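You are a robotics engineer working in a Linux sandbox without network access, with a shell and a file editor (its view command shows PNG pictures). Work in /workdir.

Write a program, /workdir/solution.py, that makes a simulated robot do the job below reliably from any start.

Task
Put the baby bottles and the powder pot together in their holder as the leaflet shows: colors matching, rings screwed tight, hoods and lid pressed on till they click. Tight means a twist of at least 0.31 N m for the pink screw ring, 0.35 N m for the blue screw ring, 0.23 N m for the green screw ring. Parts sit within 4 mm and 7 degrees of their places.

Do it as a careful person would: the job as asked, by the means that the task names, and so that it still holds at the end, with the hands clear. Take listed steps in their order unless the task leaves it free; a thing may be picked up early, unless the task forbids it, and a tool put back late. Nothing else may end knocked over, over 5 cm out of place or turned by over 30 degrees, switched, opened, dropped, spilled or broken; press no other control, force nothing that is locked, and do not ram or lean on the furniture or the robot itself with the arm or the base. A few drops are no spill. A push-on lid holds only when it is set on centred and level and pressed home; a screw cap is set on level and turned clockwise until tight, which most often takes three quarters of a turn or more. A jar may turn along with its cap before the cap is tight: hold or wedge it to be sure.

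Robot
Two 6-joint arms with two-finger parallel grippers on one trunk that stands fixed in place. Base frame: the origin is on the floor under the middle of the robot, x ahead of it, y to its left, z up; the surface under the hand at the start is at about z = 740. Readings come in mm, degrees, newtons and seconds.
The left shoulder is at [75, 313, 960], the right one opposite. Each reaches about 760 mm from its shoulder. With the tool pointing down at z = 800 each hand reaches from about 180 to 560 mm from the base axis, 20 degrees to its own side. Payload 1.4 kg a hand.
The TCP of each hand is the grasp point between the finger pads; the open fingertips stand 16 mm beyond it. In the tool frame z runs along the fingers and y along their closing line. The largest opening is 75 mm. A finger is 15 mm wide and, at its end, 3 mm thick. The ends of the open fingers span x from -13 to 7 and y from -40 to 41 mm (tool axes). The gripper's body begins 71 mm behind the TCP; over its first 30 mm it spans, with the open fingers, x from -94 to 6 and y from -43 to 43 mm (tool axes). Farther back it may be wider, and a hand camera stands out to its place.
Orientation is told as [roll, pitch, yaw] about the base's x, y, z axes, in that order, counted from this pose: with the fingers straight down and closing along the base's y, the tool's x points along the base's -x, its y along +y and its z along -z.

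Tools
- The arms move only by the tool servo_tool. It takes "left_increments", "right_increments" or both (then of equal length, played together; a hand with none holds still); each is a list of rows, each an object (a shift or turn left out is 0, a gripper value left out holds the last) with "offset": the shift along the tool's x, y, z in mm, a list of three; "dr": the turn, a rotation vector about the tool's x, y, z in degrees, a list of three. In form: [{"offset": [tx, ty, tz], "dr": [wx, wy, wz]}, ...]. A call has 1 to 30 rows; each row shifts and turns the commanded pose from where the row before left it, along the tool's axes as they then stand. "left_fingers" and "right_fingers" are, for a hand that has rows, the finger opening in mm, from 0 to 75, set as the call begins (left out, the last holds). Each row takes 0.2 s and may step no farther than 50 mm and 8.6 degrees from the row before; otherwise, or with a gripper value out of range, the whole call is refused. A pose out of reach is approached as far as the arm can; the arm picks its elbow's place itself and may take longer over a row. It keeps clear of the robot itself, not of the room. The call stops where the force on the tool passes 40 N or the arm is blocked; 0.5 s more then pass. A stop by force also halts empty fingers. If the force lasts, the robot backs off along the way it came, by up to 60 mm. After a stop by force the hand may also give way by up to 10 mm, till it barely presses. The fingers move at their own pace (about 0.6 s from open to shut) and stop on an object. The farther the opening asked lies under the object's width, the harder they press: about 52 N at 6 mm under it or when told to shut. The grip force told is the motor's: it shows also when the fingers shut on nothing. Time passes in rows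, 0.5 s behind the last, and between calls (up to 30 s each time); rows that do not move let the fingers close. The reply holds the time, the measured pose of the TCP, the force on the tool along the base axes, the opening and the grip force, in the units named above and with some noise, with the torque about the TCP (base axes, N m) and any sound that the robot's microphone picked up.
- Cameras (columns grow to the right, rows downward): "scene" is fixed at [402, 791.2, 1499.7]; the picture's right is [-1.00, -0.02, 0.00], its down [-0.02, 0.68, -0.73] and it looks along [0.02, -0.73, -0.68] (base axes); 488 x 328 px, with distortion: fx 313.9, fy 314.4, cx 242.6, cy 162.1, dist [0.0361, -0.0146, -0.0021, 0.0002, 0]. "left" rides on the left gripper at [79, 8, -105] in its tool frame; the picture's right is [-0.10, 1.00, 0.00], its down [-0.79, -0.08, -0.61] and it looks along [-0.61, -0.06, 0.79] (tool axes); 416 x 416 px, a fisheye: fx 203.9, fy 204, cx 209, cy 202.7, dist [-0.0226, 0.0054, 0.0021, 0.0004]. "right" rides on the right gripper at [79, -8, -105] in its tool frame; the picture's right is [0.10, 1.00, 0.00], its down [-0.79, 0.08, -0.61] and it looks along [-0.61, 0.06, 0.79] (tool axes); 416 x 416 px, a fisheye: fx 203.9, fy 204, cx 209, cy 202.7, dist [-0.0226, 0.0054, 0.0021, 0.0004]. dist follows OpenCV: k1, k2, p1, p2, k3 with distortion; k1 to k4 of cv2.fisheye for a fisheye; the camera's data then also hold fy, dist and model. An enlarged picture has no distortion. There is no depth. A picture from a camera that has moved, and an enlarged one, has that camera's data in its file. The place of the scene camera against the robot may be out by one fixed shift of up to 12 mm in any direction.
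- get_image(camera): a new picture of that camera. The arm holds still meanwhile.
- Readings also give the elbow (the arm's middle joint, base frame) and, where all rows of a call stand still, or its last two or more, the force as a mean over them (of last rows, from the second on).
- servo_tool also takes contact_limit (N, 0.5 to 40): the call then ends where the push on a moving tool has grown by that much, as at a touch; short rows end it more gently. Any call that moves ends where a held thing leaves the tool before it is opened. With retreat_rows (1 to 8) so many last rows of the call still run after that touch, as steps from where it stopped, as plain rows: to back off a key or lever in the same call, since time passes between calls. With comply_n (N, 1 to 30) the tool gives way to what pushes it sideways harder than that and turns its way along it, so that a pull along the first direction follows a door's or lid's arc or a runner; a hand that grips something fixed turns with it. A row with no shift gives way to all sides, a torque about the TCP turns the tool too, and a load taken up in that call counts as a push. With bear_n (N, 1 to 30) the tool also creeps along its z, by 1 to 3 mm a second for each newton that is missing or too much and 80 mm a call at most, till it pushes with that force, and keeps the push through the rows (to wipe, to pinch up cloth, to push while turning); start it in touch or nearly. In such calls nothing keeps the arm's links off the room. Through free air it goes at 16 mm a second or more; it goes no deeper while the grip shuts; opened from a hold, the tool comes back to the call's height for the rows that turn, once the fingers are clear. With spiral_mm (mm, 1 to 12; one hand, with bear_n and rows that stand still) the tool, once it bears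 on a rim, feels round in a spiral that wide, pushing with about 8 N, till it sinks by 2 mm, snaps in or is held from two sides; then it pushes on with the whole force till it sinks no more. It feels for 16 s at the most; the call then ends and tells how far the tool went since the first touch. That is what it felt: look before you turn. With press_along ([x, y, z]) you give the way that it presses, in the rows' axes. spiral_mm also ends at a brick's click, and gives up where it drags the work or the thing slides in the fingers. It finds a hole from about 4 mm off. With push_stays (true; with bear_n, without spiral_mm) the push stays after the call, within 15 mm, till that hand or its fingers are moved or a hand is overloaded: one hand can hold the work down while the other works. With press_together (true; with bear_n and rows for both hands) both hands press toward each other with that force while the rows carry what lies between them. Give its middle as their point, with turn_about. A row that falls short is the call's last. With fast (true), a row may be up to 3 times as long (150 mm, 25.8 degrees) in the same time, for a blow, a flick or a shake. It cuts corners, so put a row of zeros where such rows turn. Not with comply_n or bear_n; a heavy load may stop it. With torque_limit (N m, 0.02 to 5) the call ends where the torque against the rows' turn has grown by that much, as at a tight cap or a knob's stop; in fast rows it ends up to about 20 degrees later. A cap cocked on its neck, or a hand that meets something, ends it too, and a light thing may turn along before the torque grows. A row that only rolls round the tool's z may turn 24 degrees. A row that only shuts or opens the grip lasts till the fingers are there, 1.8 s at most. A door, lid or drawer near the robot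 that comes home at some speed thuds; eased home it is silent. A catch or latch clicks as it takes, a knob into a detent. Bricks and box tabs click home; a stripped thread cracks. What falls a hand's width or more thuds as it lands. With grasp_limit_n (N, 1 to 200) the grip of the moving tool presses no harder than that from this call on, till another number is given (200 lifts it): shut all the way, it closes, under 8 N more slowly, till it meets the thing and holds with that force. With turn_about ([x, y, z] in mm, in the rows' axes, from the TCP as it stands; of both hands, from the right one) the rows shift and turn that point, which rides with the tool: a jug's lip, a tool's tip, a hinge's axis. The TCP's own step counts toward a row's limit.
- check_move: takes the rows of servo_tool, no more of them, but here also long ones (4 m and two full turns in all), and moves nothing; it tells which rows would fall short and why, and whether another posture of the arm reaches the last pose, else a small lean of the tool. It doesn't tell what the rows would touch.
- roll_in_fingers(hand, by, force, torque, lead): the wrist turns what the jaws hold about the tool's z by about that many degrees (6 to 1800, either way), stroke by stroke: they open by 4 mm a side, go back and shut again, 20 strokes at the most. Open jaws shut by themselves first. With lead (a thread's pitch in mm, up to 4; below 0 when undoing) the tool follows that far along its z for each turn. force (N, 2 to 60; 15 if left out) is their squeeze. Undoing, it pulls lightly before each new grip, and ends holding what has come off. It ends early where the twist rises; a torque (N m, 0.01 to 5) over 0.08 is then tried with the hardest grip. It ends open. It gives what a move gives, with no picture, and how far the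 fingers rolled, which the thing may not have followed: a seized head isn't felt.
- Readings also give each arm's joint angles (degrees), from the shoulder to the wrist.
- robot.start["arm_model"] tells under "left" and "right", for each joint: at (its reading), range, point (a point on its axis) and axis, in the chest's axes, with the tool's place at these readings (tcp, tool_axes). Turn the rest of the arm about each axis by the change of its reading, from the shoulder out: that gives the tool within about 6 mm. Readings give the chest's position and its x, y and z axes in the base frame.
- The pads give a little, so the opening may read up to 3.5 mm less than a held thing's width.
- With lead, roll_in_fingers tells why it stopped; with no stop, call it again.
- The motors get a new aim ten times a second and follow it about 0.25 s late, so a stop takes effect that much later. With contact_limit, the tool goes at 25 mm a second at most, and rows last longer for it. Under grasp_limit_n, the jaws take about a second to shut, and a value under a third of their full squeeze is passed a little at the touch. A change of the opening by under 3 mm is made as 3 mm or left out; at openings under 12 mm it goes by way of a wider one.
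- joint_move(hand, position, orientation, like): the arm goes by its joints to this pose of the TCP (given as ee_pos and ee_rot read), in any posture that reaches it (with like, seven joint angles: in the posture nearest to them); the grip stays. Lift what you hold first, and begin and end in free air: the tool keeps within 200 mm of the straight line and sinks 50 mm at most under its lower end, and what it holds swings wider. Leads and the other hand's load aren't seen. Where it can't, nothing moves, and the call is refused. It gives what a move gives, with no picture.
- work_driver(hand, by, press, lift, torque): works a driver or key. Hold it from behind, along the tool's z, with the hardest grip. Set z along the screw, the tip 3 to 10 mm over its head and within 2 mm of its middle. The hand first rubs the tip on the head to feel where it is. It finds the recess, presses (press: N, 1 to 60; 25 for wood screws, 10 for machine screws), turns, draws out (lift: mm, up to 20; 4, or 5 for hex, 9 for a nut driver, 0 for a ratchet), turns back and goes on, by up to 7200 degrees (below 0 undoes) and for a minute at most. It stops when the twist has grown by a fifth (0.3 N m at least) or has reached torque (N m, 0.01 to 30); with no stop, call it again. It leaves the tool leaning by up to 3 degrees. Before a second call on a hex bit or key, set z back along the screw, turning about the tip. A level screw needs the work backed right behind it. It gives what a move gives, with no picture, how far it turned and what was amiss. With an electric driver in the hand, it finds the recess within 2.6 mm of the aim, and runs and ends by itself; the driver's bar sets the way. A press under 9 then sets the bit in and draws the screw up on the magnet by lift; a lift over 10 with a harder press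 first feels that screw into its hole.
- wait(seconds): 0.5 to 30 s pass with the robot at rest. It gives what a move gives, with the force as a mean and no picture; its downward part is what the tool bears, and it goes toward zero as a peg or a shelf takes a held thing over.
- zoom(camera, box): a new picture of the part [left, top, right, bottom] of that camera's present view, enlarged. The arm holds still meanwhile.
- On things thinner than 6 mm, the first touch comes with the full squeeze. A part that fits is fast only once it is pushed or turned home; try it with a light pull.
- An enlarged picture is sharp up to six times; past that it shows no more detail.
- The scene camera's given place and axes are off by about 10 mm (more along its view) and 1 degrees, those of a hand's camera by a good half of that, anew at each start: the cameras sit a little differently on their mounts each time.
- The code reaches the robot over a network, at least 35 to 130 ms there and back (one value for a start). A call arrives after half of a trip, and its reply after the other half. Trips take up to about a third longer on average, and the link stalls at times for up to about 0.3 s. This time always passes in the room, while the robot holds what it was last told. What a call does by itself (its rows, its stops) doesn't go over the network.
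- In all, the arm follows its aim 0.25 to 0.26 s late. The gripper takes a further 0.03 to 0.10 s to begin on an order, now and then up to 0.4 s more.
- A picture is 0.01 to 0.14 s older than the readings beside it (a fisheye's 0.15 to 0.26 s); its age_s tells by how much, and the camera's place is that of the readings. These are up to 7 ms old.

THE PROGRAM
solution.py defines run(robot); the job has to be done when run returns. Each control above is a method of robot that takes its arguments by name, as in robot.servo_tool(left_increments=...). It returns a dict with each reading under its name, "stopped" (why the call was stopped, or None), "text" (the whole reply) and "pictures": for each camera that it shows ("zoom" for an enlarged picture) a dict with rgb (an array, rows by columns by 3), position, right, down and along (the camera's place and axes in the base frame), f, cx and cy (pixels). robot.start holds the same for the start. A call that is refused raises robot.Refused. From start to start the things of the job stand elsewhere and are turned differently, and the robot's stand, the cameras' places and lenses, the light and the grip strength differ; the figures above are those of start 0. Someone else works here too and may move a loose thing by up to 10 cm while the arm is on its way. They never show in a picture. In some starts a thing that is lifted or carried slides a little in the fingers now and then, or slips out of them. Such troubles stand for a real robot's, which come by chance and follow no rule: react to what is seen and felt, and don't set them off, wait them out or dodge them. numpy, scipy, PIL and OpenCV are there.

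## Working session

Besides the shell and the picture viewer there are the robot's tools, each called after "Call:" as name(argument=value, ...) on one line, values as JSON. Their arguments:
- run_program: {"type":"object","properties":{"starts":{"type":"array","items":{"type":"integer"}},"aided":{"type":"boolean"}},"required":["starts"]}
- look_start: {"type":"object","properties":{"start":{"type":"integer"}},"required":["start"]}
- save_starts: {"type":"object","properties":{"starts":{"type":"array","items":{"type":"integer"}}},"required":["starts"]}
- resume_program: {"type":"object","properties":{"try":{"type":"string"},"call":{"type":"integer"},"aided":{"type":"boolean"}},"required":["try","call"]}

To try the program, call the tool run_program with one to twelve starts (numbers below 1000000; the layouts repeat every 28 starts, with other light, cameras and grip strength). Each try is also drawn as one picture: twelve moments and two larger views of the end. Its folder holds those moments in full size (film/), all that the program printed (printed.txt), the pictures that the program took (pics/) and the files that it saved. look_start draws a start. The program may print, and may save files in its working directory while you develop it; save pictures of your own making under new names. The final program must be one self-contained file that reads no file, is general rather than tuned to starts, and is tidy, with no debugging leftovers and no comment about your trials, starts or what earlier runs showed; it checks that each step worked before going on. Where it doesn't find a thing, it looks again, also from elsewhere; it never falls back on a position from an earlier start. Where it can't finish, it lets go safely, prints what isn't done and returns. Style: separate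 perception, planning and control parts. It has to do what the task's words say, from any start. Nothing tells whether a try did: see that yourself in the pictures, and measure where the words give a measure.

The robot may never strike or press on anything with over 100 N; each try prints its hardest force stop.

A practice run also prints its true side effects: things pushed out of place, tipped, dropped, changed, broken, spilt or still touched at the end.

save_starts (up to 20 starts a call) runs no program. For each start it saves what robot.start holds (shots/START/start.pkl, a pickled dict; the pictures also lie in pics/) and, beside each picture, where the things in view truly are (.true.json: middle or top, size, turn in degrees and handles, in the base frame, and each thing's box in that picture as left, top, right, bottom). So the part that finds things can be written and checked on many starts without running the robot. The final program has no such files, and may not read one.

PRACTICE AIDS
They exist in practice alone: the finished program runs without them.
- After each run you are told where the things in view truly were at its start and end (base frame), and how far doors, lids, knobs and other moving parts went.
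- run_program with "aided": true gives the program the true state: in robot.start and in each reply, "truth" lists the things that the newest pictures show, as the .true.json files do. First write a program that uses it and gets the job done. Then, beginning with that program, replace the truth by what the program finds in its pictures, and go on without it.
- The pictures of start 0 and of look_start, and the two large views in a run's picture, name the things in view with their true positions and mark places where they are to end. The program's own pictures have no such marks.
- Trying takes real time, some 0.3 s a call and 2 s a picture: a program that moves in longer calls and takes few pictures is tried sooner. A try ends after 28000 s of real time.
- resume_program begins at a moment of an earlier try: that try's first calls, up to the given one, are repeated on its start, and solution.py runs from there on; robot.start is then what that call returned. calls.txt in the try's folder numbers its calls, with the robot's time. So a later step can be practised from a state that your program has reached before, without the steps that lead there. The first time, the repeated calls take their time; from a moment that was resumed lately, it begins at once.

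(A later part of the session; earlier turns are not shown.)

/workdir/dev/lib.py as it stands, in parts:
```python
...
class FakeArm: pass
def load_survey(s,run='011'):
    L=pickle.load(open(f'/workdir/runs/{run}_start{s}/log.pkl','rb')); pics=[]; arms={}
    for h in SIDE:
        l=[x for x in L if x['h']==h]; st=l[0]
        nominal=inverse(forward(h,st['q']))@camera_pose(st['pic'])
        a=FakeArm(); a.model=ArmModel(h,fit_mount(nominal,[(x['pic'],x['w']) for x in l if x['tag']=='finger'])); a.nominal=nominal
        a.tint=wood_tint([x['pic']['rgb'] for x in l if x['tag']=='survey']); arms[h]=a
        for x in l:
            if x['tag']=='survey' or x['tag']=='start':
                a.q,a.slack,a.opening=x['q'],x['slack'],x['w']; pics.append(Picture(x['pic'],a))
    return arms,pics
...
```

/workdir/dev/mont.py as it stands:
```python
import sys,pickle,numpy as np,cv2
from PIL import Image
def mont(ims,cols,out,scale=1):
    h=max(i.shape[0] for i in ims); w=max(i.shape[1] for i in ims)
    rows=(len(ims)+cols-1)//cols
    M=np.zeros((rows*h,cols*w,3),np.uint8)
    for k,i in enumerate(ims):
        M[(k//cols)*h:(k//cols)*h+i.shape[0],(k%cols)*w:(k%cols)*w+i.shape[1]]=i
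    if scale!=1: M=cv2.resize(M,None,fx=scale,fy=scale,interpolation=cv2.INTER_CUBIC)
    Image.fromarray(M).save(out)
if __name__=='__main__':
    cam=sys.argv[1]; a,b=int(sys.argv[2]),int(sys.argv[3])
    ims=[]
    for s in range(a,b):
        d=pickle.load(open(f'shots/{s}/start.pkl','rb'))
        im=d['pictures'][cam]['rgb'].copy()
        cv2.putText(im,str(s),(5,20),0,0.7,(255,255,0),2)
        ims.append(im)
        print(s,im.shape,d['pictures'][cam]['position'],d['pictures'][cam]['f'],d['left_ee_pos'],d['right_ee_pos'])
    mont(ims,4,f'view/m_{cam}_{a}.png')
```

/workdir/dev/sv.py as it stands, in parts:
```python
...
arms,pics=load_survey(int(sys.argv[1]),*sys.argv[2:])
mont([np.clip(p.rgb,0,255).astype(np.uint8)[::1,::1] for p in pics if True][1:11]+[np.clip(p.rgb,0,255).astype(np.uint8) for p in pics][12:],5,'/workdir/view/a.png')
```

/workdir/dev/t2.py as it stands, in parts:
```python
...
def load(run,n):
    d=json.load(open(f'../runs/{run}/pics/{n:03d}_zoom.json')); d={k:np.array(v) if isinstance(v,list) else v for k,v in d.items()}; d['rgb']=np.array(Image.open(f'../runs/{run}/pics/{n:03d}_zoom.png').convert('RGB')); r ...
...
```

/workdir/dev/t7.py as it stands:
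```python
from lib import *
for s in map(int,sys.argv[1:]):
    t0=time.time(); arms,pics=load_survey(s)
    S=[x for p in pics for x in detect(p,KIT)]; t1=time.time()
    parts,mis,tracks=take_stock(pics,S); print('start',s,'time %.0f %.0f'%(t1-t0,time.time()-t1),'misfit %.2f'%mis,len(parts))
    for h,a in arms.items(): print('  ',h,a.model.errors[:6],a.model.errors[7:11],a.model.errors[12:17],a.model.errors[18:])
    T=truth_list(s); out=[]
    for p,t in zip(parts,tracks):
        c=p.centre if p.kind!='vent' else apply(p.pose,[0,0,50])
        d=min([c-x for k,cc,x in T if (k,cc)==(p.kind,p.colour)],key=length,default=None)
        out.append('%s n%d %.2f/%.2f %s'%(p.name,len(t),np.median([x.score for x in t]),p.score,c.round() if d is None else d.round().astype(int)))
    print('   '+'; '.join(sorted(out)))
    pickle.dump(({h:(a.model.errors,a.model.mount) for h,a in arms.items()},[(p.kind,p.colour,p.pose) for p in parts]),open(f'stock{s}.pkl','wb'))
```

```bash
cd /workdir/dev && sed -i "s#def load_survey(s,run='011'):#def load_survey(s,run=None):\n    run=run or [r for r in ('011','023','024') if glob.glob(f'/workdir/runs/{r}_start{s}/log.pkl')][0]#" lib.py && (OMP_NUM_THREADS=1 nohup python3 t7.py 1 3 4 5 6 10 12 13 14 15 > o3.txt 2>&1 &) ; (OMP_NUM_THREADS=1 nohup python3 t7.py 16 17 18 19 21 22 23 25 26 27 > o4.txt 2>&1 &) ; python3 - <<'E'
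from lib import *
ims=[]
for r in ('013','019','020'):
    L=pickle.load(open(f'/workdir/runs/{r}_start20/log.pkl','rb'))
    for x in L:
        im=x['pic']['rgb'].copy(); cv2.putText(im,r+x['tag'],(5,15),0,0.5,(255,255,0)); ims.append(im); print(r,x['tag'],end='; ')
mont(ims[:30],6,'/workdir/view/a.png')
E
```

```text
013 bottle; 013 vent; 013 at vent; 013 vent held; 013 vent over; 013 vent near; 013 vent down; 013 vent in; 013 teat; 013 teat held; 013 teat near; 013 teat down; 013 teat on; 013 ring; 013 ring held; 013 ring over; 013 ring near; 013 ring down; 019 ring on; 019 hood; 019 hood held; 019 hood near; 019 hood down; 019 hood on; 020 ring on; 020 hood; 020 hood held; 020 hood near; 020 hood down; 020 hood on; 020 pot; 
```

View /workdir/view/a.png

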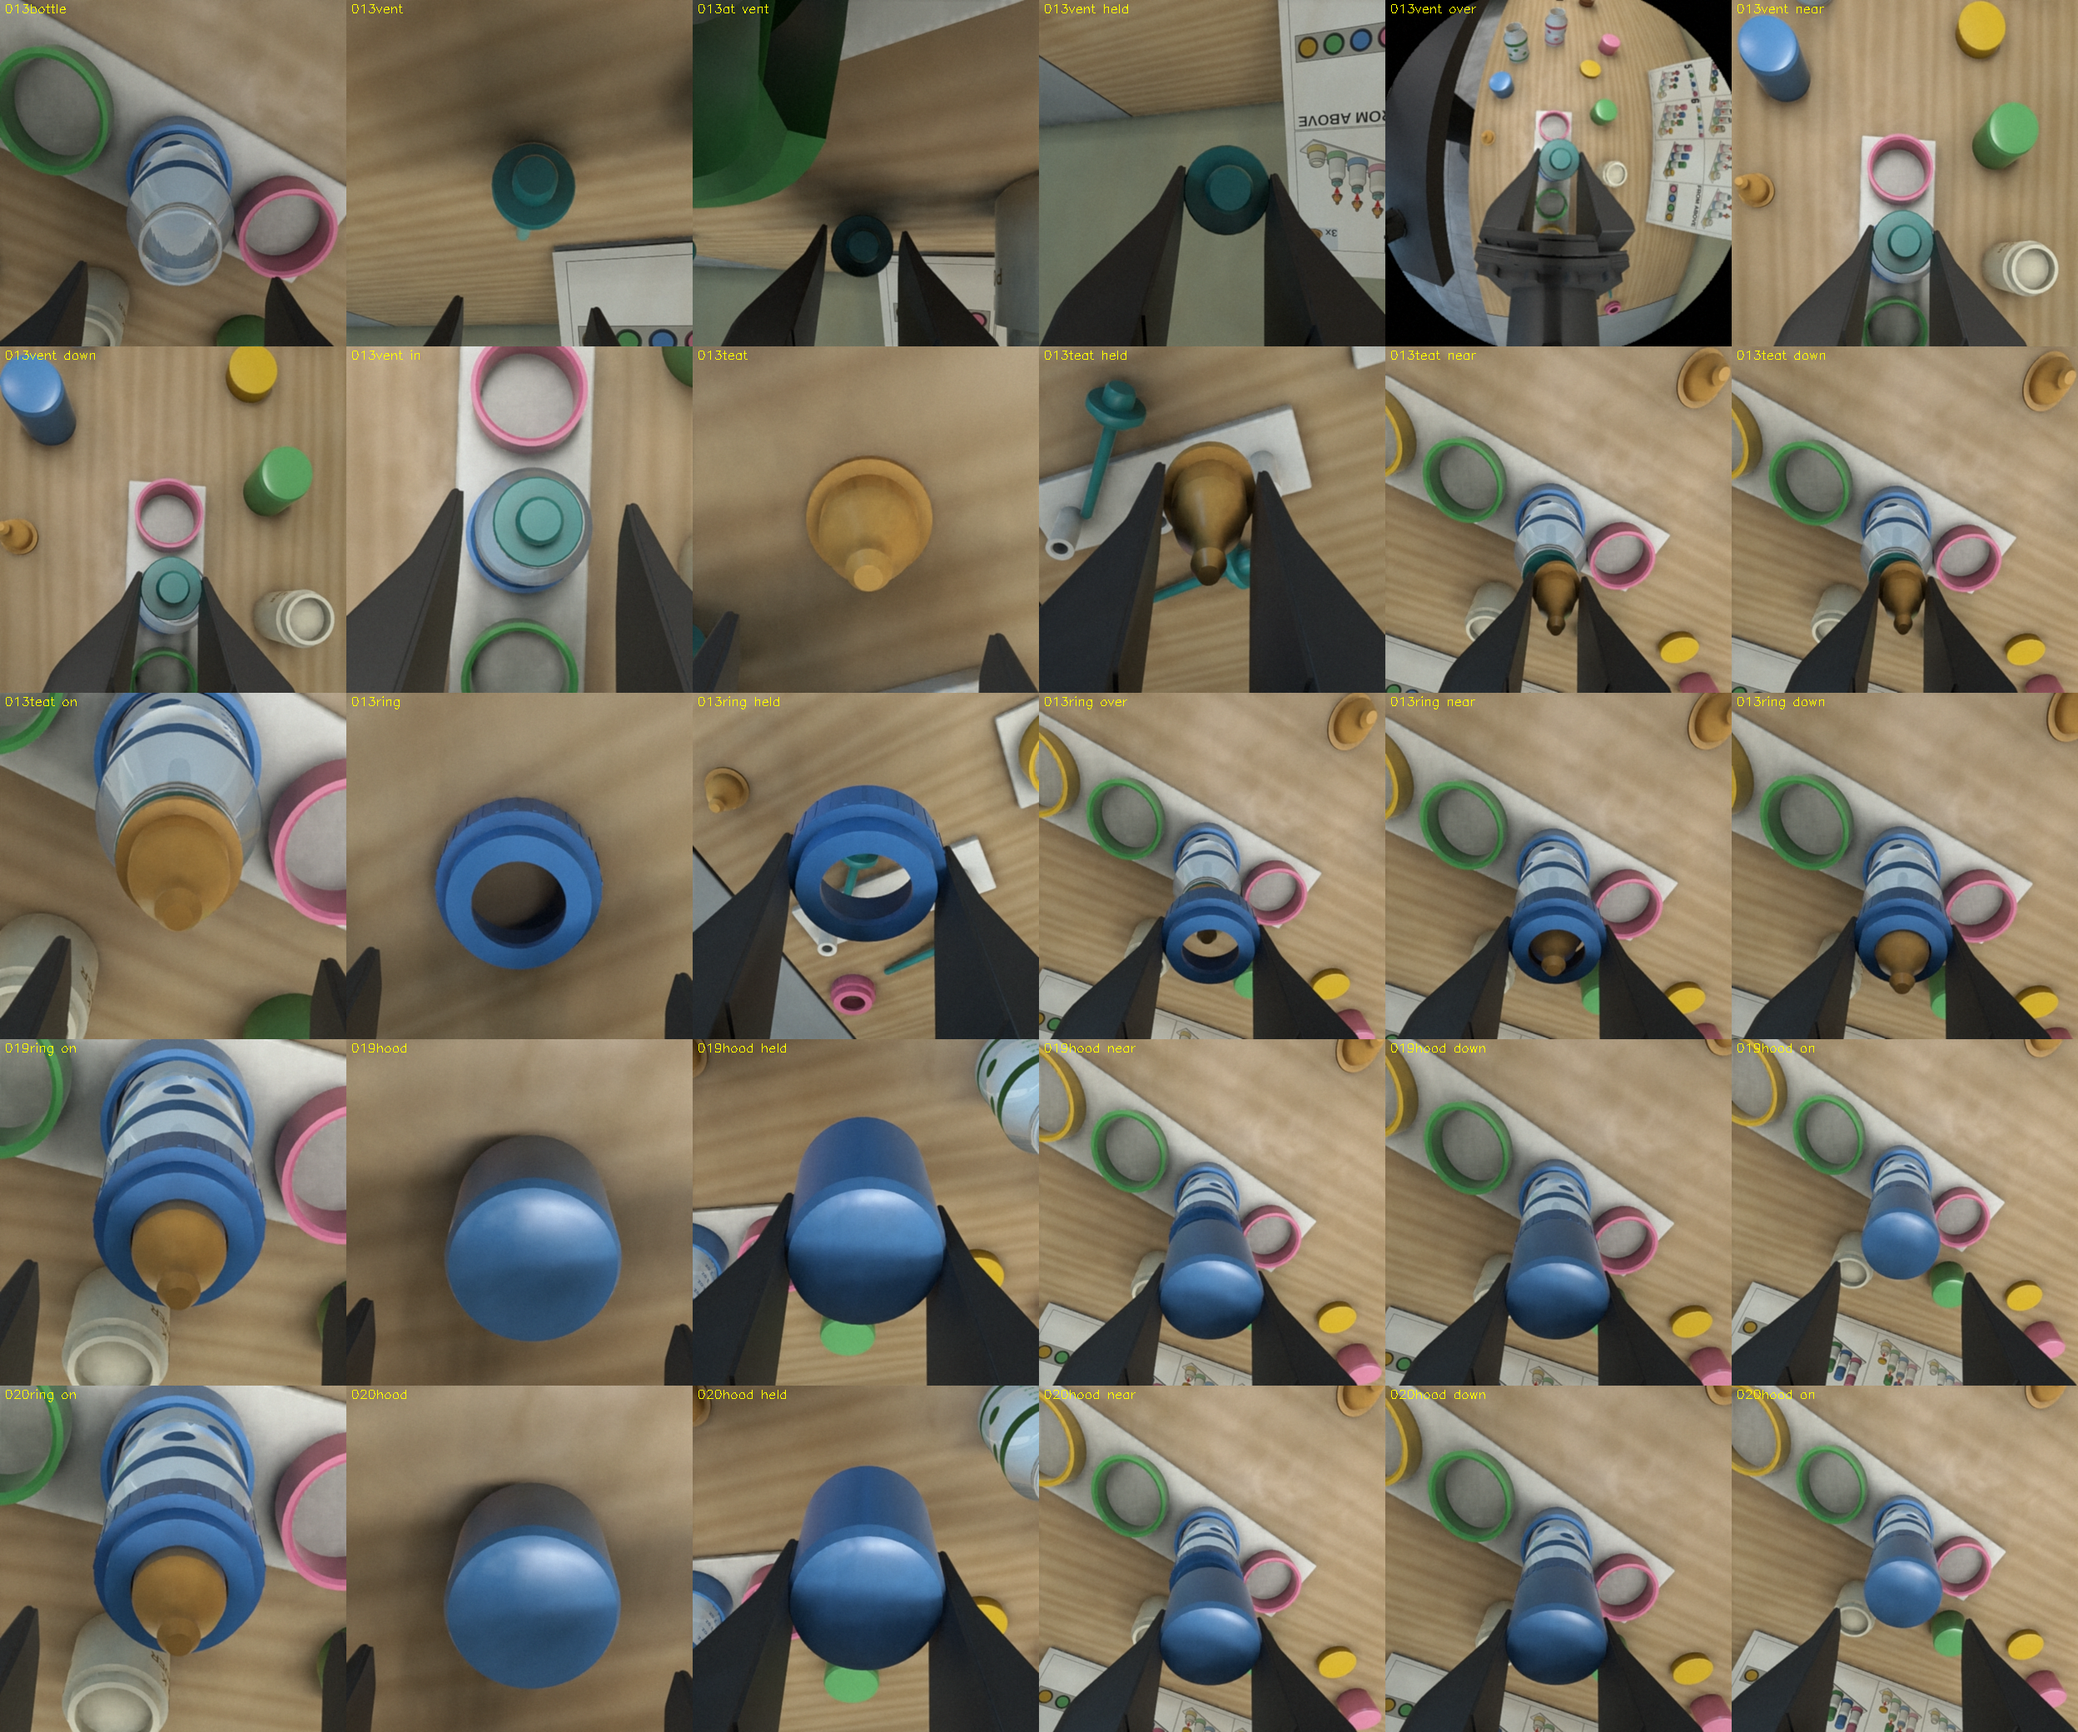

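```bash
cd /workdir; ls runs/018_start20 runs/017_start20; for r in 016 017 018; do echo == $r; cut -c1-190 runs/${r}_start20/printed.txt | tail -n 22; done; ls runs/018_start20/*.py 2>/dev/null
```

```text
runs/017_start20:
calls.txt
film
film.png
pics
printed.txt
solution.py

runs/018_start20:
calls.txt
film
film.png
log.pkl
pics
printed.txt
solution.py
== 016
      ring [390.0, -165.0, 860.0] 106.0 1 bottle 121.0 1 rel 15.0 holder [392.0, -203.0, 757.0] -89.0
turn       t=182.7 [ 392.9 -162.6  864.8] z [ 0.03  0.   -1.  ] F [-0.5, -3.5, 25.8] M [-0.72, 0.63, 0.13] w 51.2 58.7 None None
      ring [390.0, -165.0, 860.0] 83.0 1 bottle 100.0 1 rel 17.0 holder [392.0, -203.0, 757.0] -89.0
   resync [-0.16 -0.48 -0.    0.43 -0.12 -0.13] 183.6
grip       t=193.1 [ 392.4 -163.3  868.2] z [ 0.   -0.01 -1.  ] F [1.3, 0.34, 0.16] M [0.0, 0.02, 0.0] w 51.2 58.6 None None
press      t=195.7 [ 392.3 -165.3  865.6] z [ 0.02 -0.01 -1.  ] F [-0.69, 1.25, 15.41] M [-0.18, 0.62, 0.0] w 51.2 58.9 None None
turn       t=197.0 [ 390.9 -165.   865.6] z [ 0.04 -0.03 -1.  ] F [-4.7, -0.1, 24.2] M [0.06, 0.89, 0.17] w 51.2 58.6 None None
      ring [389.0, -165.0, 860.0] 63.0 2 bottle 80.0 2 rel 17.0 holder [392.0, -203.0, 757.0] -89.0
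turn       t=198.4 [ 389.6 -163.3  865.8] z [ 0.03 -0.03 -1.  ] F [-2.5, 0.0, 21.3] M [-0.1, 0.55, 0.13] w 51.2 58.8 None None
      ring [388.0, -165.0, 860.0] 40.0 2 bottle 58.0 2 rel 18.0 holder [392.0, -203.0, 757.0] -89.0
turn       t=199.8 [ 388.  -163.6  866.1] z [ 0.03 -0.02 -1.  ] F [-0.7, 0.4, 28.4] M [-0.04, 0.63, 0.12] w 51.2 59.4 None None
      ring [386.0, -165.0, 861.0] 17.0 3 bottle 35.0 3 rel 18.0 holder [392.0, -203.0, 757.0] -89.0
turn       t=201.3 [ 388.7 -163.4  865.9] z [ 0.03 -0.01 -1.  ] F [-0.5, -0.7, 21.2] M [-0.16, 0.37, 0.11] w 51.2 59.5 None None
      ring [387.0, -165.0, 861.0] -6.0 3 bottle 12.0 3 rel 18.0 holder [392.0, -203.0, 757.0] -89.0
turn       t=202.7 [ 391.5 -162.7  865.3] z [ 0.03 -0.   -1.  ] F [0.3, -1.6, 26.8] M [-0.19, 0.55, 0.17] w 51.2 58.7 None None
      ring [390.0, -165.0, 860.0] -29.0 1 bottle -11.0 1 rel 18.0 holder [392.0, -203.0, 757.0] -89.0
turn       t=204.1 [ 393.5 -162.2  864.7] z [ 0.04 -0.   -1.  ] F [0.8, -1.4, 28.2] M [-0.55, 0.47, 0.18] w 51.2 58.3 None None
      ring [392.0, -165.0, 860.0] -53.0 0 bottle -34.0 0 rel 19.0 holder [392.0, -203.0, 757.0] -89.0
turn       t=205.5 [ 394.  -162.5  864.9] z [ 0.04 -0.01 -1.  ] F [-0.7, -3.0, 27.7] M [-0.85, 0.47, 0.12] w 51.2 59.1 None None
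      ring [392.0, -165.0, 860.0] -75.0 1 bottle -57.0 1 rel 18.0 holder [392.0, -203.0, 757.0] -89.0
turn       t=206.9 [ 392.9 -162.6  864.8] z [ 0.03 -0.   -1.  ] F [-1.0, -2.8, 22.7] M [-0.71, 0.54, 0.19] w 51.2 59.0 None None
      ring [391.0, -165.0, 860.0] -99.0 2 bottle -80.0 1 rel 19.0 holder [392.0, -203.0, 757.0] -89.0
== 017
      ring [390.0, -176.0, 862.0] -113.0 8 bottle -95.0 8 rel 18.0 holder [392.0, -203.0, 757.0] -89.0
turn       t=222.7 [ 389.6 -178.1  866.7] z [ 0.02  0.13 -0.99] F [-0.6, -1.6, 12.1] M [-0.11, 0.12, 0.09] w 51.5 59.7 None None
      ring [390.0, -177.0, 862.0] -130.0 8 bottle -112.0 8 rel 18.0 holder [392.0, -203.0, 757.0] -89.0
turn       t=224.2 [ 388.9 -176.9  866.5] z [ 0.02  0.13 -0.99] F [-3.0, -1.8, 12.1] M [-0.27, 0.01, 0.09] w 51.5 59.2 None None
      ring [390.0, -176.0, 862.0] -145.0 8 bottle -128.0 8 rel 17.0 holder [392.0, -203.0, 757.0] -89.0
turn       t=225.6 [ 389.6 -176.6  866.6] z [ 0.02  0.14 -0.99] F [-0.9, -1.7, 12.4] M [-0.2, 0.07, 0.11] w 51.5 58.9 None None
      ring [390.0, -177.0, 862.0] -161.0 8 bottle -144.0 8 rel 17.0 holder [392.0, -203.0, 757.0] -89.0
   resync [ 0.01  0.   -0.02  0.06 -0.06  0.  ] 228.2
   resync [-0.08 -0.03  0.02 -0.18 -0.08  0.01] 230.9
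grip       t=236.5 [ 392.3 -164.1  867.7] z [-0. -0. -1.] F [0.78, 0.37, -0.01] M [0.0, 0.01, -0.01] w 50.6 59.1 None None
press      t=238.2 [ 392.5 -164.5  866.1] z [ 0.01 -0.   -1.  ] F [1.35, 1.34, 8.88] M [-0.1, 0.37, -0.01] w 50.6 58.4 None None
wedge      t=239.8 [ 391.1 -185.2  866.9] z [ 0.02  0.21 -0.98] F [-3.1, 1.2, 16.0] M [-0.34, 0.09, 0.17] w 50.6 58.9 None None
      ring [390.0, -184.0, 862.0] -160.0 12 bottle -143.0 12 rel 17.0 holder [392.0, -203.0, 757.0] -89.0
turn       t=241.2 [ 392.5 -184.9  867.3] z [ 0.03  0.22 -0.97] F [-1.9, -1.1, 13.9] M [-0.36, 0.18, 0.63] w 50.6 59.5 None None
      ring [392.0, -184.0, 862.0] -171.0 12 bottle -146.0 12 rel 25.0 holder [393.0, -204.0, 757.0] -89.0
turn       t=242.6 [ 398.  -183.   867.3] z [ 0.05  0.23 -0.97] F [-0.6, -1.0, 14.7] M [-0.27, 0.14, 0.2] w 50.6 58.5 None None
      ring [398.0, -182.0, 862.0] 172.0 11 bottle -161.0 11 rel 27.0 holder [395.0, -204.0, 757.0] -90.0
turn       t=244.1 [ 399.9 -184.   867.2] z [ 0.06  0.23 -0.97] F [-0.9, -3.0, 24.9] M [-0.23, 0.23, 0.64] w 50.6 59.0 None None
      ring [400.0, -183.0, 862.0] 158.0 12 bottle -174.0 12 rel 28.0 holder [397.0, -204.0, 757.0] -91.0
turn       t=245.5 [ 405.9 -183.6  867.1] z [ 0.08  0.22 -0.97] F [-0.8, 0.8, 13.3] M [-0.93, 0.08, 0.69] w 50.6 59.3 None None
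      ring [406.0, -183.0, 862.0] 145.0 12 bottle 175.0 12 rel 30.0 holder [400.0, -204.0, 757.0] -94.0
   resync [ 0.12 -0.05 -0.03  0.06  0.   -0.03] 247.6
== 018
['stopped', 'text', 'time', "right joints allow a turn about the tool's z of", 'truth', 'pictures']
     * blue screw ring [404.0, -163.0, 860.0] yaw 143.0 tilt 0
     * blue bottle hood [252.0, 5.0, 762.0] yaw -110.0 tilt 0
bear15     t=278.6 [ 403.  -162.   911.1] z [ 0.02  0.01 -1.  ] F [1.77, 0.89, 11.97] M [-0.02, 0.03, -0.01] w 0.0 29.7 None None
['stopped', 'text', 'time', "right joints allow a turn about the tool's z of", 'truth', 'pictures']
     * blue screw ring [404.0, -163.0, 859.0] yaw 143.0 tilt 0
     * blue bottle hood [252.0, 5.0, 762.0] yaw -110.0 tilt 0
bear20     t=280.8 [ 403.3 -162.   909.8] z [ 0.03  0.01 -1.  ] F [1.17, 0.5, 17.23] M [-0.03, 0.09, 0.02] w 0.0 29.4 None None
['stopped', 'text', 'time', "right joints allow a turn about the tool's z of", 'truth', 'pictures']
     * blue screw ring [404.0, -163.0, 859.0] yaw 143.0 tilt 0
     * blue bottle hood [252.0, 5.0, 762.0] yaw -110.0 tilt 0
bear25     t=283.0 [ 403.8 -161.8  908.9] z [ 0.04  0.02 -1.  ] F [0.62, 0.49, 22.61] M [-0.04, 0.1, 0.0] w 0.0 29.5 None None
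['stopped', 'text', 'time', "right joints allow a turn about the tool's z of", 'truth', 'pictures']
     * blue screw ring [404.0, -163.0, 859.0] yaw 143.0 tilt 0
     * blue bottle hood [252.0, 5.0, 762.0] yaw -110.0 tilt 0
bear30     t=285.2 [ 402.7 -162.1  906.5] z [ 0.05  0.02 -1.  ] F [-0.28, -0.35, 26.82] M [-0.1, 0.1, 0.0] w 0.0 29.4 None None
['stopped', 'text', 'time', "right joints allow a turn about the tool's z of", 'truth', 'pictures']
     * blue screw ring [404.0, -163.0, 859.0] yaw 143.0 tilt 0
     * blue bottle hood [252.0, 5.0, 762.0] yaw -110.0 tilt 0
   resync [-0.05 -0.54 -0.6   0.99  0.12 -0.02] 286.1
     * blue screw ring [404.0, -164.0, 860.0] yaw 144.0 tilt 0
     * blue bottle hood [252.0, 5.0, 762.0] yaw -110.0 tilt 0
runs/018_start20/solution.py
```

```bash
cd /workdir/dev; sleep 240; cat o3.txt o4.txt | grep -v "^   left\|^   right" | cut -c1-900
```

```text
start 1 time 21 10 misfit 0.26 20
   amber teat n12 0.65/0.81 [-5 -4 -1]; amber teat n7 0.70/0.80 [-13  -5   8]; amber teat n8 0.65/0.80 [-8 -5  0]; blue hood n8 0.72/0.80 [-3  1 -5]; blue ring n8 0.74/0.87 [-3 -4  0]; blue well n14 0.61/0.75 [  1  -2 -11]; cream pot n9 0.69/0.84 [-2 -2  3]; green bottle n11 0.55/0.68 [-5 -6  2]; green hood n10 0.91/0.96 [577. 184. 759.]; green ring n8 0.87/0.89 [-6 -4  1]; green well n14 0.65/0.73 [-3 -3 -5]; pink bottle n5 0.57/0.63 [-3 -2  0]; pink hood n9 0.89/0.91 [-1 -1 -1]; pink ring n11 0.86/0.89 [-6 -4  4]; pink well n13 0.64/0.75 [-6 -4  8]; teal vent n8 0.70/0.78 [-5 -4 -1]; teal vent n9 0.57/0.75 [-3 -6 -3]; teal vent n9 0.79/0.83 [-5 -4 -5]; yellow lid n12 0.87/0.95 [326. 164. 747.]; yellow well n10 0.56/0.60 [-3 -4 -4]
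start 3 time 21 9 misfit 0.28 20
   amber teat n10 0.70/0.75 [-10   0   6]; amber teat n12 0.55/0.73 [-8  4  4]; amber teat n13 0.54/0.70 [-8  4  3]; blue hood n13 0.63/0.73 [-7  1 -5]; blue ring n3 0.78/0.86 [-2 -1  4]; blue well n8 0.64/0.68 [-2 -4 -9]; cream pot n11 0.65/0.85 [-5  2 -1]; green bottle n6 0.58/0.64 [ 2  5 -9]; green hood n12 0.85/0.91 [295. 182. 762.]; green ring n8 0.83/0.86 [-5 -1  0]; green well n10 0.63/0.70 [-5  2 -7]; pink bottle n7 0.54/0.64 [-8  2  6]; pink hood n9 0.87/0.92 [-7  5 -4]; pink ring n10 0.80/0.86 [-6 -2  4]; pink well n13 0.61/0.69 [-9  2  9]; teal vent n11 0.49/0.79 [ 0 -1 -3]; teal vent n8 0.51/0.80 [-3 -1 -3]; teal vent n8 0.76/0.83 [-5 -2 -7]; yellow lid n10 0.90/0.93 [548. 291. 749.]; yellow well n10 0.51/0.74 [-2 -2 -4]
start 4 time 20 8 misfit 0.24 21
   amber teat n12 0.69/0.76 [-7  0 -3]; amber teat n8 0.70/0.77 [-6 -1 -2]; amber teat n8 0.76/0.84 [-7 -1  2]; blue bottle n5 0.46/0.57 [ 2  1 -6]; blue hood n9 0.73/0.88 [-3  3 -7]; blue ring n8 0.83/0.88 [-5 -2 -1]; blue well n12 0.67/0.78 [-2 -2 -9]; cream pot n13 0.54/0.70 [-8  0  3]; green bottle n7 0.59/0.66 [-9  0  4]; green hood n13 0.90/0.94 [359.  96. 763.]; green ring n9 0.86/0.90 [-7 -1  3]; green well n10 0.67/0.74 [-5 -1 -2]; pink bottle n10 0.69/0.78 [-2  3 -3]; pink hood n15 0.91/0.94 [-5  2 -3]; pink ring n8 0.86/0.88 [-9  1  5]; pink well n13 0.68/0.77 [-8  0  7]; teal vent n10 0.78/0.84 [-5 -3 -4]; teal vent n11 0.61/0.82 [-4  0 -3]; teal vent n8 0.59/0.79 [-3  0 -2]; yellow lid n14 0.92/0.96 [563.  63. 749.]; yellow well n9 0.60/0.67 [-6 -1  0]
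start 5 time 17 8 misfit 0.22 21
   amber teat n8 0.74/0.83 [-1  3  2]; amber teat n8 0.75/0.79 [0 5 2]; amber teat n9 0.62/0.82 [-1  3  3]; blue bottle n4 0.47/0.53 [-3  2  3]; blue hood n9 0.77/0.84 [  8   0 -12]; blue ring n9 0.82/0.85 [3 3 0]; blue well n12 0.61/0.66 [ 2  3 -4]; cream pot n7 0.54/0.63 [-2  3  3]; green bottle n8 0.59/0.64 [-2 -1  6]; green hood n11 0.86/0.91 [369. 274. 762.]; green ring n10 0.82/0.90 [1 3 1]; green well n12 0.71/0.74 [ 3  3 -7]; pink bottle n10 0.65/0.76 [-3  1  7]; pink hood n11 0.89/0.93 [ 0  1 -6]; pink ring n8 0.86/0.89 [0 3 2]; pink well n11 0.65/0.72 [-5  3  7]; teal vent n11 0.67/0.83 [ 0  3 -2]; teal vent n5 0.74/0.80 [-5  4  5]; teal vent n9 0.71/0.87 [ 4  3 -4]; yellow lid n9 0.91/0.94 [369. 360. 747.]; yellow well n7 0.60/0.67 [  4  -5 -15]
start 6 time 16 8 misfit 0.21 20
   amber teat n5 0.49/0.60 [-3  3  0]; amber teat n8 0.60/0.64 [ -2   0 -12]; amber teat n9 0.72/0.82 [-6 -3  3]; blue hood n8 0.66/0.70 [ 0  2 -8]; blue ring n9 0.80/0.88 [-1 -3 -4]; blue well n13 0.60/0.66 [  2  -1 -13]; cream pot n8 0.53/0.58 [-3  2  5]; green bottle n8 0.56/0.66 [-2 -2  2]; green hood n7 0.85/0.90 [296. 402. 764.]; green ring n11 0.79/0.87 [-3 -1 -1]; green well n13 0.64/0.69 [  0  -1 -11]; pink bottle n7 0.71/0.79 [-4  1  3]; pink hood n8 0.83/0.86 [-1  4 -4]; pink ring n9 0.83/0.92 [-7 -2  6]; pink well n13 0.62/0.75 [-4  1  6]; teal vent n7 0.60/0.84 [  3  -2 -12]; teal vent n9 0.54/0.81 [ 2 -1 -6]; teal vent n9 0.70/0.77 [-2 -1 -3]; yellow lid n9 0.93/0.95 [528. 267. 748.]; yellow well n8 0.50/0.61 [-1 -3 -2]
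start 10 time 18 8 misfit 0.24 20
   amber teat n11 0.68/0.76 [-7 -1 -1]; amber teat n8 0.56/0.79 [-6  0 -2]; amber teat n9 0.51/0.77 [-3  0 -4]; blue bottle n6 0.56/0.63 [-3  2 -4]; blue hood n8 0.83/0.88 [-4  3 -6]; blue ring n10 0.75/0.83 [-4  0 -2]; blue well n12 0.61/0.72 [  0   0 -13]; cream pot n11 0.67/0.82 [-5  1  1]; green bottle n9 0.48/0.63 [-6  0  0]; green hood n11 0.89/0.92 [-5  3 -5]; green ring n8 0.72/0.88 [-3  1 -2]; green well n13 0.70/0.78 [ -1   0 -11]; pink bottle n9 0.61/0.75 [-7  2  0]; pink hood n10 0.89/0.96 [-7  3  0]; pink ring n9 0.80/0.93 [-10   1   4]; pink well n11 0.67/0.73 [-7  3  4]; teal vent n11 0.74/0.78 [-7  0 -4]; teal vent n6 0.62/0.82 [-2 -1 -7]; teal vent n6 0.63/0.76 [341 155  -4]; yellow lid n9 0.88/0.91 [689. 321. 746.]
start 12 time 19 9 misfit 0.27 21
   amber teat n10 0.65/0.85 [13  8  5]; amber teat n13 0.70/0.80 [11  5  3]; amber teat n7 0.60/0.72 [ 19  -2 -13]; blue bottle n5 0.49/0.54 [9 0 9]; blue hood n12 0.69/0.82 [15  6 -7]; blue ring n12 0.79/0.86 [15  5 -1]; blue well n12 0.62/0.70 [13  7  0]; cream pot n13 0.62/0.84 [12  5  4]; green bottle n6 0.57/0.67 [6 6 7]; green hood n9 0.91/0.93 [412. 399. 762.]; green ring n8 0.82/0.90 [18  5 -2]; green well n12 0.66/0.73 [12  6  0]; pink bottle n12 0.68/0.86 [7 6 5]; pink hood n13 0.90/0.95 [15  5 -5]; pink ring n8 0.84/0.90 [16  4  1]; pink well n9 0.70/0.74 [9 7 8]; teal vent n6 0.50/0.70 [ 1  8 17]; teal vent n8 0.62/0.67 [ 2 15 11]; teal vent n9 0.75/0.84 [16  6 -2]; yellow lid n13 0.89/0.97 [537. 202. 747.]; yellow well n13 0.61/0.66 [9 4 5]
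start 13 time 17 8 misfit 0.30 20
   amber teat n12 0.54/0.78 [-4  3  3]; amber teat n8 0.69/0.75 [ 4  3 -7]; amber teat n8 0.73/0.83 [-4  2  5]; blue hood n8 0.75/0.83 [  1   6 -10]; blue ring n8 0.81/0.87 [2 4 0]; blue well n10 0.56/0.67 [-1  5 -3]; cream pot n7 0.61/0.72 [-3  5  3]; green bottle n5 0.64/0.71 [-6 -6  9]; green hood n11 0.88/0.93 [439. -70. 764.]; green ring n8 0.85/0.89 [3 2 1]; green well n9 0.68/0.75 [ 0  4 -2]; pink bottle n7 0.67/0.78 [-6  4  4]; pink hood n10 0.93/0.94 [-1  7 -5]; pink ring n6 0.87/0.90 [-4  8  7]; pink well n11 0.68/0.76 [-6  3  8]; teal vent n6 0.77/0.86 [ 7  1 -8]; teal vent n7 0.59/0.80 [ 4  6 -1]; teal vent n8 0.54/0.75 [-3  8 13]; yellow lid n10 0.92/0.95 [560. 319. 748.]; yellow well n8 0.54/0.66 [-3  5  4]
start 14 time 19 9 misfit 0.30 20
   amber teat n6 0.61/0.69 [ 62 756 -19]; amber teat n8 0.66/0.77 [-3 -7  1]; amber teat n8 0.70/0.76 [-5 -7  9]; blue hood n10 0.63/0.69 [ 8 -6 -6]; blue ring n8 0.81/0.86 [ 2 -8 -1]; blue well n10 0.60/0.65 [  8 -10  -8]; cream pot n9 0.60/0.87 [ 8 -7  3]; green bottle n3 0.48/0.54 [ 5  4 10]; green hood n11 0.87/0.91 [443. 220. 763.]; green ring n8 0.76/0.89 [ -2 -10   3]; green well n14 0.64/0.73 [  4 -10  -4]; pink bottle n10 0.59/0.71 [-3 -6 10]; pink hood n13 0.92/0.95 [ 5 -9 -3]; pink ring n10 0.83/0.88 [ 3 -7  4]; pink well n14 0.66/0.74 [ 1 -9 10]; teal vent n6 0.52/0.66 [-9 -8 10]; teal vent n7 0.72/0.80 [  0 -10  -5]; teal vent n8 0.77/0.80 [ 3 -8 -5]; yellow lid n13 0.93/0.95 [474. 132. 746.]; yellow well n9 0.53/0.58 [  5 -10  -4]
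start 15 time 18 8 misfit 0.26 20
   amber teat n6 0.55/0.68 [ 27 757  -6]; amber teat n8 0.72/0.82 [-4 -1  7]; amber teat n9 0.74/0.79 [ 1  0 -3]; blue hood n6 0.83/0.88 [ 8  2 -8]; blue ring n9 0.77/0.91 [ 4 -1 -3]; blue well n9 0.59/0.72 [ 3  0 -6]; cream pot n13 0.60/0.69 [-2  1  5]; green bottle n6 0.65/0.78 [-4  4  4]; green hood n9 0.88/0.92 [465. 290. 762.]; green ring n8 0.85/0.89 [1 0 0]; green well n9 0.63/0.72 [ 2  0 -2]; pink bottle n11 0.65/0.72 [-3  0  5]; pink hood n12 0.90/0.93 [ 0  1 -4]; pink ring n9 0.83/0.87 [-1  0  4]; pink well n10 0.68/0.74 [-1 -1  7]; teal vent n6 0.72/0.84 [  6  -5 -11]; teal vent n7 0.67/0.80 [ 5 -3 -8]; teal vent n9 0.55/0.76 [ 1  1 -2]; yellow lid n13 0.92/0.95 [362. -75. 746.]; yellow well n8 0.61/0.68 [ 1  0 -1]
start 16 time 23 10 misfit 0.30 20
   amber teat n12 0.63/0.75 [-10  -1  -1]; amber teat n8 0.66/0.78 [-5 -2 -5]; amber teat n9 0.67/0.74 [-11   1   6]; blue hood n9 0.70/0.73 [-10   5  -5]; blue ring n3 0.79/0.87 [-5  1  3]; blue well n12 0.61/0.70 [-4  2 -8]; cream pot n12 0.56/0.76 [-11   3   4]; green bottle n7 0.59/0.67 [ 10   5 -18]; green hood n13 0.90/0.95 [373.  37. 763.]; green ring n10 0.76/0.88 [-6  1  1]; green well n11 0.66/0.72 [-5  2 -6]; pink bottle n11 0.68/0.75 [-9  0  1]; pink hood n8 0.89/0.90 [-6  6 -7]; pink ring n9 0.83/0.88 [-9  0  5]; pink well n13 0.64/0.75 [-12   3   8]; teal vent n7 0.55/0.69 [-5  2 -4]; teal vent n8 0.75/0.80 [-6 -2 -3]; teal vent n9 0.74/0.81 [-7 -1 -5]; yellow lid n13 0.92/0.94 [525. 149. 749.]; yellow well n9 0.59/0.70 [-2 -1 -9]
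start 17 time 19 8 misfit 0.27 20
   amber teat n10 0.69/0.74 [ 2  1 -3]; amber teat n8 0.63/0.69 [  9  -3 -16]; amber teat n8 0.75/0.85 [-1  1  1]; blue hood n10 0.84/0.88 [ 6  2 -7]; blue ring n9 0.78/0.87 [ 7  0 -4]; blue well n13 0.67/0.78 [ 7  2 -8]; cream pot n8 0.80/0.86 [-10   0  13]; green bottle n10 0.60/0.75 [3 0 3]; green hood n14 0.86/0.94 [421. 172. 762.]; green ring n10 0.85/0.87 [ 5  2 -1]; green well n13 0.68/0.75 [ 5  2 -5]; pink bottle n14 0.69/0.78 [3 0 2]; pink hood n10 0.88/0.94 [ 2  0 -1]; pink ring n9 0.87/0.91 [2 3 2]; pink well n12 0.68/0.74 [0 1 7]; teal vent n7 0.59/0.81 [ 6  3 -6]; teal vent n8 0.56/0.80 [ 10   0 -10]; teal vent n8 0.77/0.85 [ 6  1 -8]; yellow lid n10 0.94/0.96 [403. 274. 748.]; yellow well n9 0.56/0.61 [ 5  2 -4]
start 18 time 19 8 misfit 0.22 20
   amber teat n3 0.56/0.68 [-119  837  -22]; amber teat n7 0.71/0.77 [-6 -8 -8]; amber teat n8 0.67/0.75 [-12  -7   1]; blue hood n9 0.78/0.84 [ 0 -8 -6]; blue ring n7 0.68/0.80 [-12  -7   1]; blue well n12 0.61/0.74 [-7 -6 -9]; cream pot n11 0.62/0.76 [-6 -7  0]; green bottle n7 0.52/0.53 [-9 -4  6]; green hood n11 0.81/0.93 [310.  95. 762.]; green ring n11 0.85/0.87 [-11  -6   1]; green well n15 0.71/0.78 [-5 -7 -8]; pink bottle n10 0.58/0.78 [-6 -5 -3]; pink hood n10 0.88/0.94 [-4 -5 -3]; pink ring n10 0.84/0.91 [-12  -7   3]; pink well n11 0.65/0.75 [-10  -6   6]; teal vent n12 0.71/0.79 [-10  -9  -2]; teal vent n8 0.75/0.78 [-11  -9  -5]; teal vent n9 0.57/0.79 [ -9 -13  -5]; yellow lid n9 0.91/0.94 [311. 285. 750.]; yellow well n10 0.61/0.70 [-4 -6 -8]
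start 19 time 18 9 misfit 0.27 20
   amber teat n11 0.64/0.78 [-15   1   1]; amber teat n7 0.54/0.71 [-13  -2  -2]; amber teat n8 0.62/0.74 [-12  -4 -12]; blue hood n7 0.72/0.78 [-11   3  -4]; blue ring n8 0.67/0.80 [-12   0   2]; blue well n10 0.60/0.72 [ -7  -5 -13]; cream pot n11 0.53/0.72 [-13   0   5]; green bottle n5 0.62/0.68 [-10   1   1]; green hood n11 0.84/0.91 [302. 188. 764.]; green ring n9 0.88/0.89 [-12   0   0]; green well n12 0.69/0.76 [-10   0  -9]; pink bottle n6 0.67/0.77 [-9  6 -6]; pink hood n11 0.88/0.91 [-10   1  -3]; pink ring n12 0.85/0.90 [-13   0   3]; pink well n14 0.62/0.78 [-11   1   1]; teal vent n10 0.69/0.79 [ -7   0 -10]; teal vent n8 0.64/0.85 [-9  0 -7]; teal vent n8 0.75/0.85 [ -7   0 -10]; yellow lid n12 0.93/0.95 [557.  89. 746.]; yellow well n9 0.55/0.65 [-13   0 -13]
start 21 time 18 8 misfit 0.25 21
   amber teat n12 0.66/0.76 [-8 -1 -5]; amber teat n13 0.61/0.80 [-12   5   5]; amber teat n5 0.66/0.70 [-2  1 -5]; blue bottle n5 0.46/0.49 [-9  1  0]; blue hood n10 0.72/0.82 [-7  1 -6]; blue ring n9 0.87/0.88 [-6 -1 -3]; blue well n13 0.65/0.78 [ -5  -4 -10]; cream pot n9 0.71/0.86 [-11   1   5]; green bottle n7 0.61/0.77 [-12   2   3]; green hood n8 0.87/0.91 [354. 393. 763.]; green ring n9 0.81/0.87 [-9  0  2]; green well n12 0.70/0.81 [-4  0 -9]; pink bottle n12 0.65/0.83 [-12   2   5]; pink hood n11 0.88/0.91 [-10   1  -3]; pink ring n7 0.83/0.86 [-6  0  2]; pink well n14 0.66/0.77 [-11   1   6]; teal vent n6 0.64/0.73 [  2   0 -10]; teal vent n8 0.65/0.86 [-4 -1 -7]; teal vent n9 0.80/0.85 [-3 -3 -7]; yellow lid n8 0.93/0.94 [395. 506. 746.]; yellow well n10 0.63/0.67 [-6  0 -2]
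start 22 time 19 9 misfit 0.23 21
   amber teat n11 0.69/0.77 [-3  0 -4]; amber teat n8 0.75/0.81 [-4  1  1]; amber teat n9 0.64/0.79 [-7  5  6]; blue bottle n5 0.43/0.47 [-8 -1  3]; blue hood n5 0.85/0.87 [  5   2 -10]; blue ring n10 0.84/0.88 [-4  0 -1]; blue well n14 0.62/0.68 [-1 -1 -8]; cream pot n14 0.65/0.88 [-6 -1  4]; green bottle n8 0.57/0.75 [-5  2  2]; green hood n11 0.90/0.94 [439. 279. 762.]; green ring n10 0.86/0.89 [-4  0  0]; green well n14 0.67/0.72 [-2 -1 -5]; pink bottle n13 0.57/0.72 [-5 -1  4]; pink hood n8 0.89/0.93 [-5  3 -4]; pink ring n13 0.87/0.90 [-5  1  3]; pink well n15 0.69/0.77 [-6  1  6]; teal vent n6 0.62/0.76 [-5  0  0]; teal vent n8 0.74/0.82 [-5  0  0]; teal vent n9 0.77/0.84 [-2 -1 -6]; yellow lid n13 0.93/0.95 [607.  53. 746.]; yellow well n12 0.65/0.76 [-6  0  3]
start 23 time 18 8 misfit 0.27 21
   amber teat n10 0.60/0.76 [-8 -2 -3]; amber teat n11 0.63/0.71 [-8 -3 -4]; amber teat n8 0.55/0.74 [-12  -6 -11]; blue bottle n4 0.50/0.55 [ 4 -2 -5]; blue hood n11 0.68/0.74 [-4 -4 -4]; blue ring n9 0.72/0.79 [-10  -4   0]; blue well n15 0.57/0.75 [-3 -7 -9]; cream pot n10 0.67/0.87 [-5 -5  4]; green bottle n7 0.60/0.67 [-2 -6 -2]; green hood n12 0.90/0.93 [411. 156. 763.]; green ring n10 0.74/0.89 [-7 -6 -1]; green well n14 0.63/0.71 [-6 -5 -8]; pink bottle n13 0.63/0.71 [-7 -2  5]; pink hood n8 0.86/0.92 [-4 -2 -3]; pink ring n11 0.82/0.84 [-11  -5   3]; pink well n12 0.68/0.75 [-8 -3  9]; teal vent n10 0.60/0.73 [-6 -3 -5]; teal vent n5 0.53/0.74 [-4 -8 -7]; teal vent n7 0.49/0.69 [ -1  -7 -11]; yellow lid n9 0.79/0.95 [308. 113. 749.]; yellow well n8 0.49/0.67 [-7 -6 -5]
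start 25 time 18 9 misfit 0.29 20
   amber teat n12 0.61/0.75 [ 5  1 -6]; amber teat n9 0.59/0.74 [ 7  1 -2]; amber teat n9 0.62/0.73 [-1 -1  6]; blue hood n12 0.66/0.74 [ 6  5 -6]; blue ring n9 0.67/0.87 [ 9 -3 -5]; blue well n10 0.60/0.68 [10  2 -7]; cream pot n13 0.58/0.74 [2 4 8]; green bottle n7 0.53/0.57 [3 3 2]; green hood n13 0.90/0.93 [404.  99. 761.]; green ring n10 0.81/0.88 [ 6 -1  0]; green well n8 0.54/0.69 [ 7  2 -4]; pink bottle n4 0.64/0.76 [4 5 1]; pink hood n8 0.89/0.91 [ 6  4 -4]; pink ring n8 0.84/0.88 [5 0 3]; pink well n7 0.67/0.70 [ 0  1 10]; teal vent n3 0.68/0.69 [7 0 0]; teal vent n8 0.58/0.79 [ 7  1 -3]; teal vent n8 0.66/0.72 [ 5  0 -2]; yellow lid n12 0.92/0.95 [653. 106. 748.]; yellow well n12 0.56/0.60 [10  2 -6]
start 26 time 19 9 misfit 0.26 21
   amber teat n12 0.63/0.87 [-1  0 -4]; amber teat n12 0.69/0.75 [  0   1 -10]; amber teat n8 0.65/0.82 [-6  3  8]; blue bottle n3 0.44/0.51 [-3  4  2]; blue hood n8 0.81/0.87 [-3  5 -5]; blue ring n9 0.83/0.86 [ 0  1 -1]; blue well n13 0.65/0.73 [ 0  1 -5]; cream pot n9 0.59/0.93 [-4  3  4]; green bottle n7 0.63/0.68 [-5  2  3]; green hood n13 0.91/0.94 [389. 171. 762.]; green ring n9 0.74/0.88 [-3  2  3]; green well n12 0.71/0.78 [ 1  1 -5]; pink bottle n8 0.64/0.67 [-2  3 -1]; pink hood n10 0.93/0.94 [-3  2 -1]; pink ring n13 0.85/0.87 [-3  2  3]; pink well n14 0.68/0.80 [-3  1  5]; teal vent n13 0.69/0.85 [ 0  1 -4]; teal vent n7 0.72/0.76 [-3  2  4]; teal vent n8 0.64/0.75 [-2  2  1]; yellow lid n9 0.93/0.94 [554. 422. 750.]; yellow well n10 0.63/0.68 [ 2  2 -4]
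start 27 time 19 9 misfit 0.23 21
   amber teat n5 0.59/0.77 [-248  823  -14]; amber teat n7 0.57/0.77 [-7 -1  8]; amber teat n8 0.65/0.80 [-7 -3  7]; blue bottle n8 0.50/0.56 [-3 -1  1]; blue hood n7 0.85/0.88 [ 3  2 -9]; blue ring n10 0.82/0.89 [-3 -3  0]; blue well n11 0.70/0.75 [  2   0 -10]; cream pot n10 0.64/0.77 [-5  1  4]; green bottle n9 0.63/0.71 [-4  0 -3]; green hood n10 0.90/0.94 [493. 284. 763.]; green ring n10 0.84/0.90 [-4 -2  3]; green well n10 0.70/0.78 [ 1  0 -7]; pink bottle n10 0.65/0.79 [ 0 -1 -2]; pink hood n12 0.90/0.94 [-3  2 -5]; pink ring n13 0.86/0.91 [-5  1  4]; pink well n13 0.68/0.75 [-6  1  6]; teal vent n10 0.75/0.83 [-4 -1 -3]; teal vent n10 0.76/0.84 [-1 -2 -6]; teal vent n6 0.60/0.84 [ 0 -3 -1]; yellow lid n10 0.92/0.94 [548. 165. 748.]; yellow well n7 0.56/0.63 [-3 -1  1]
```

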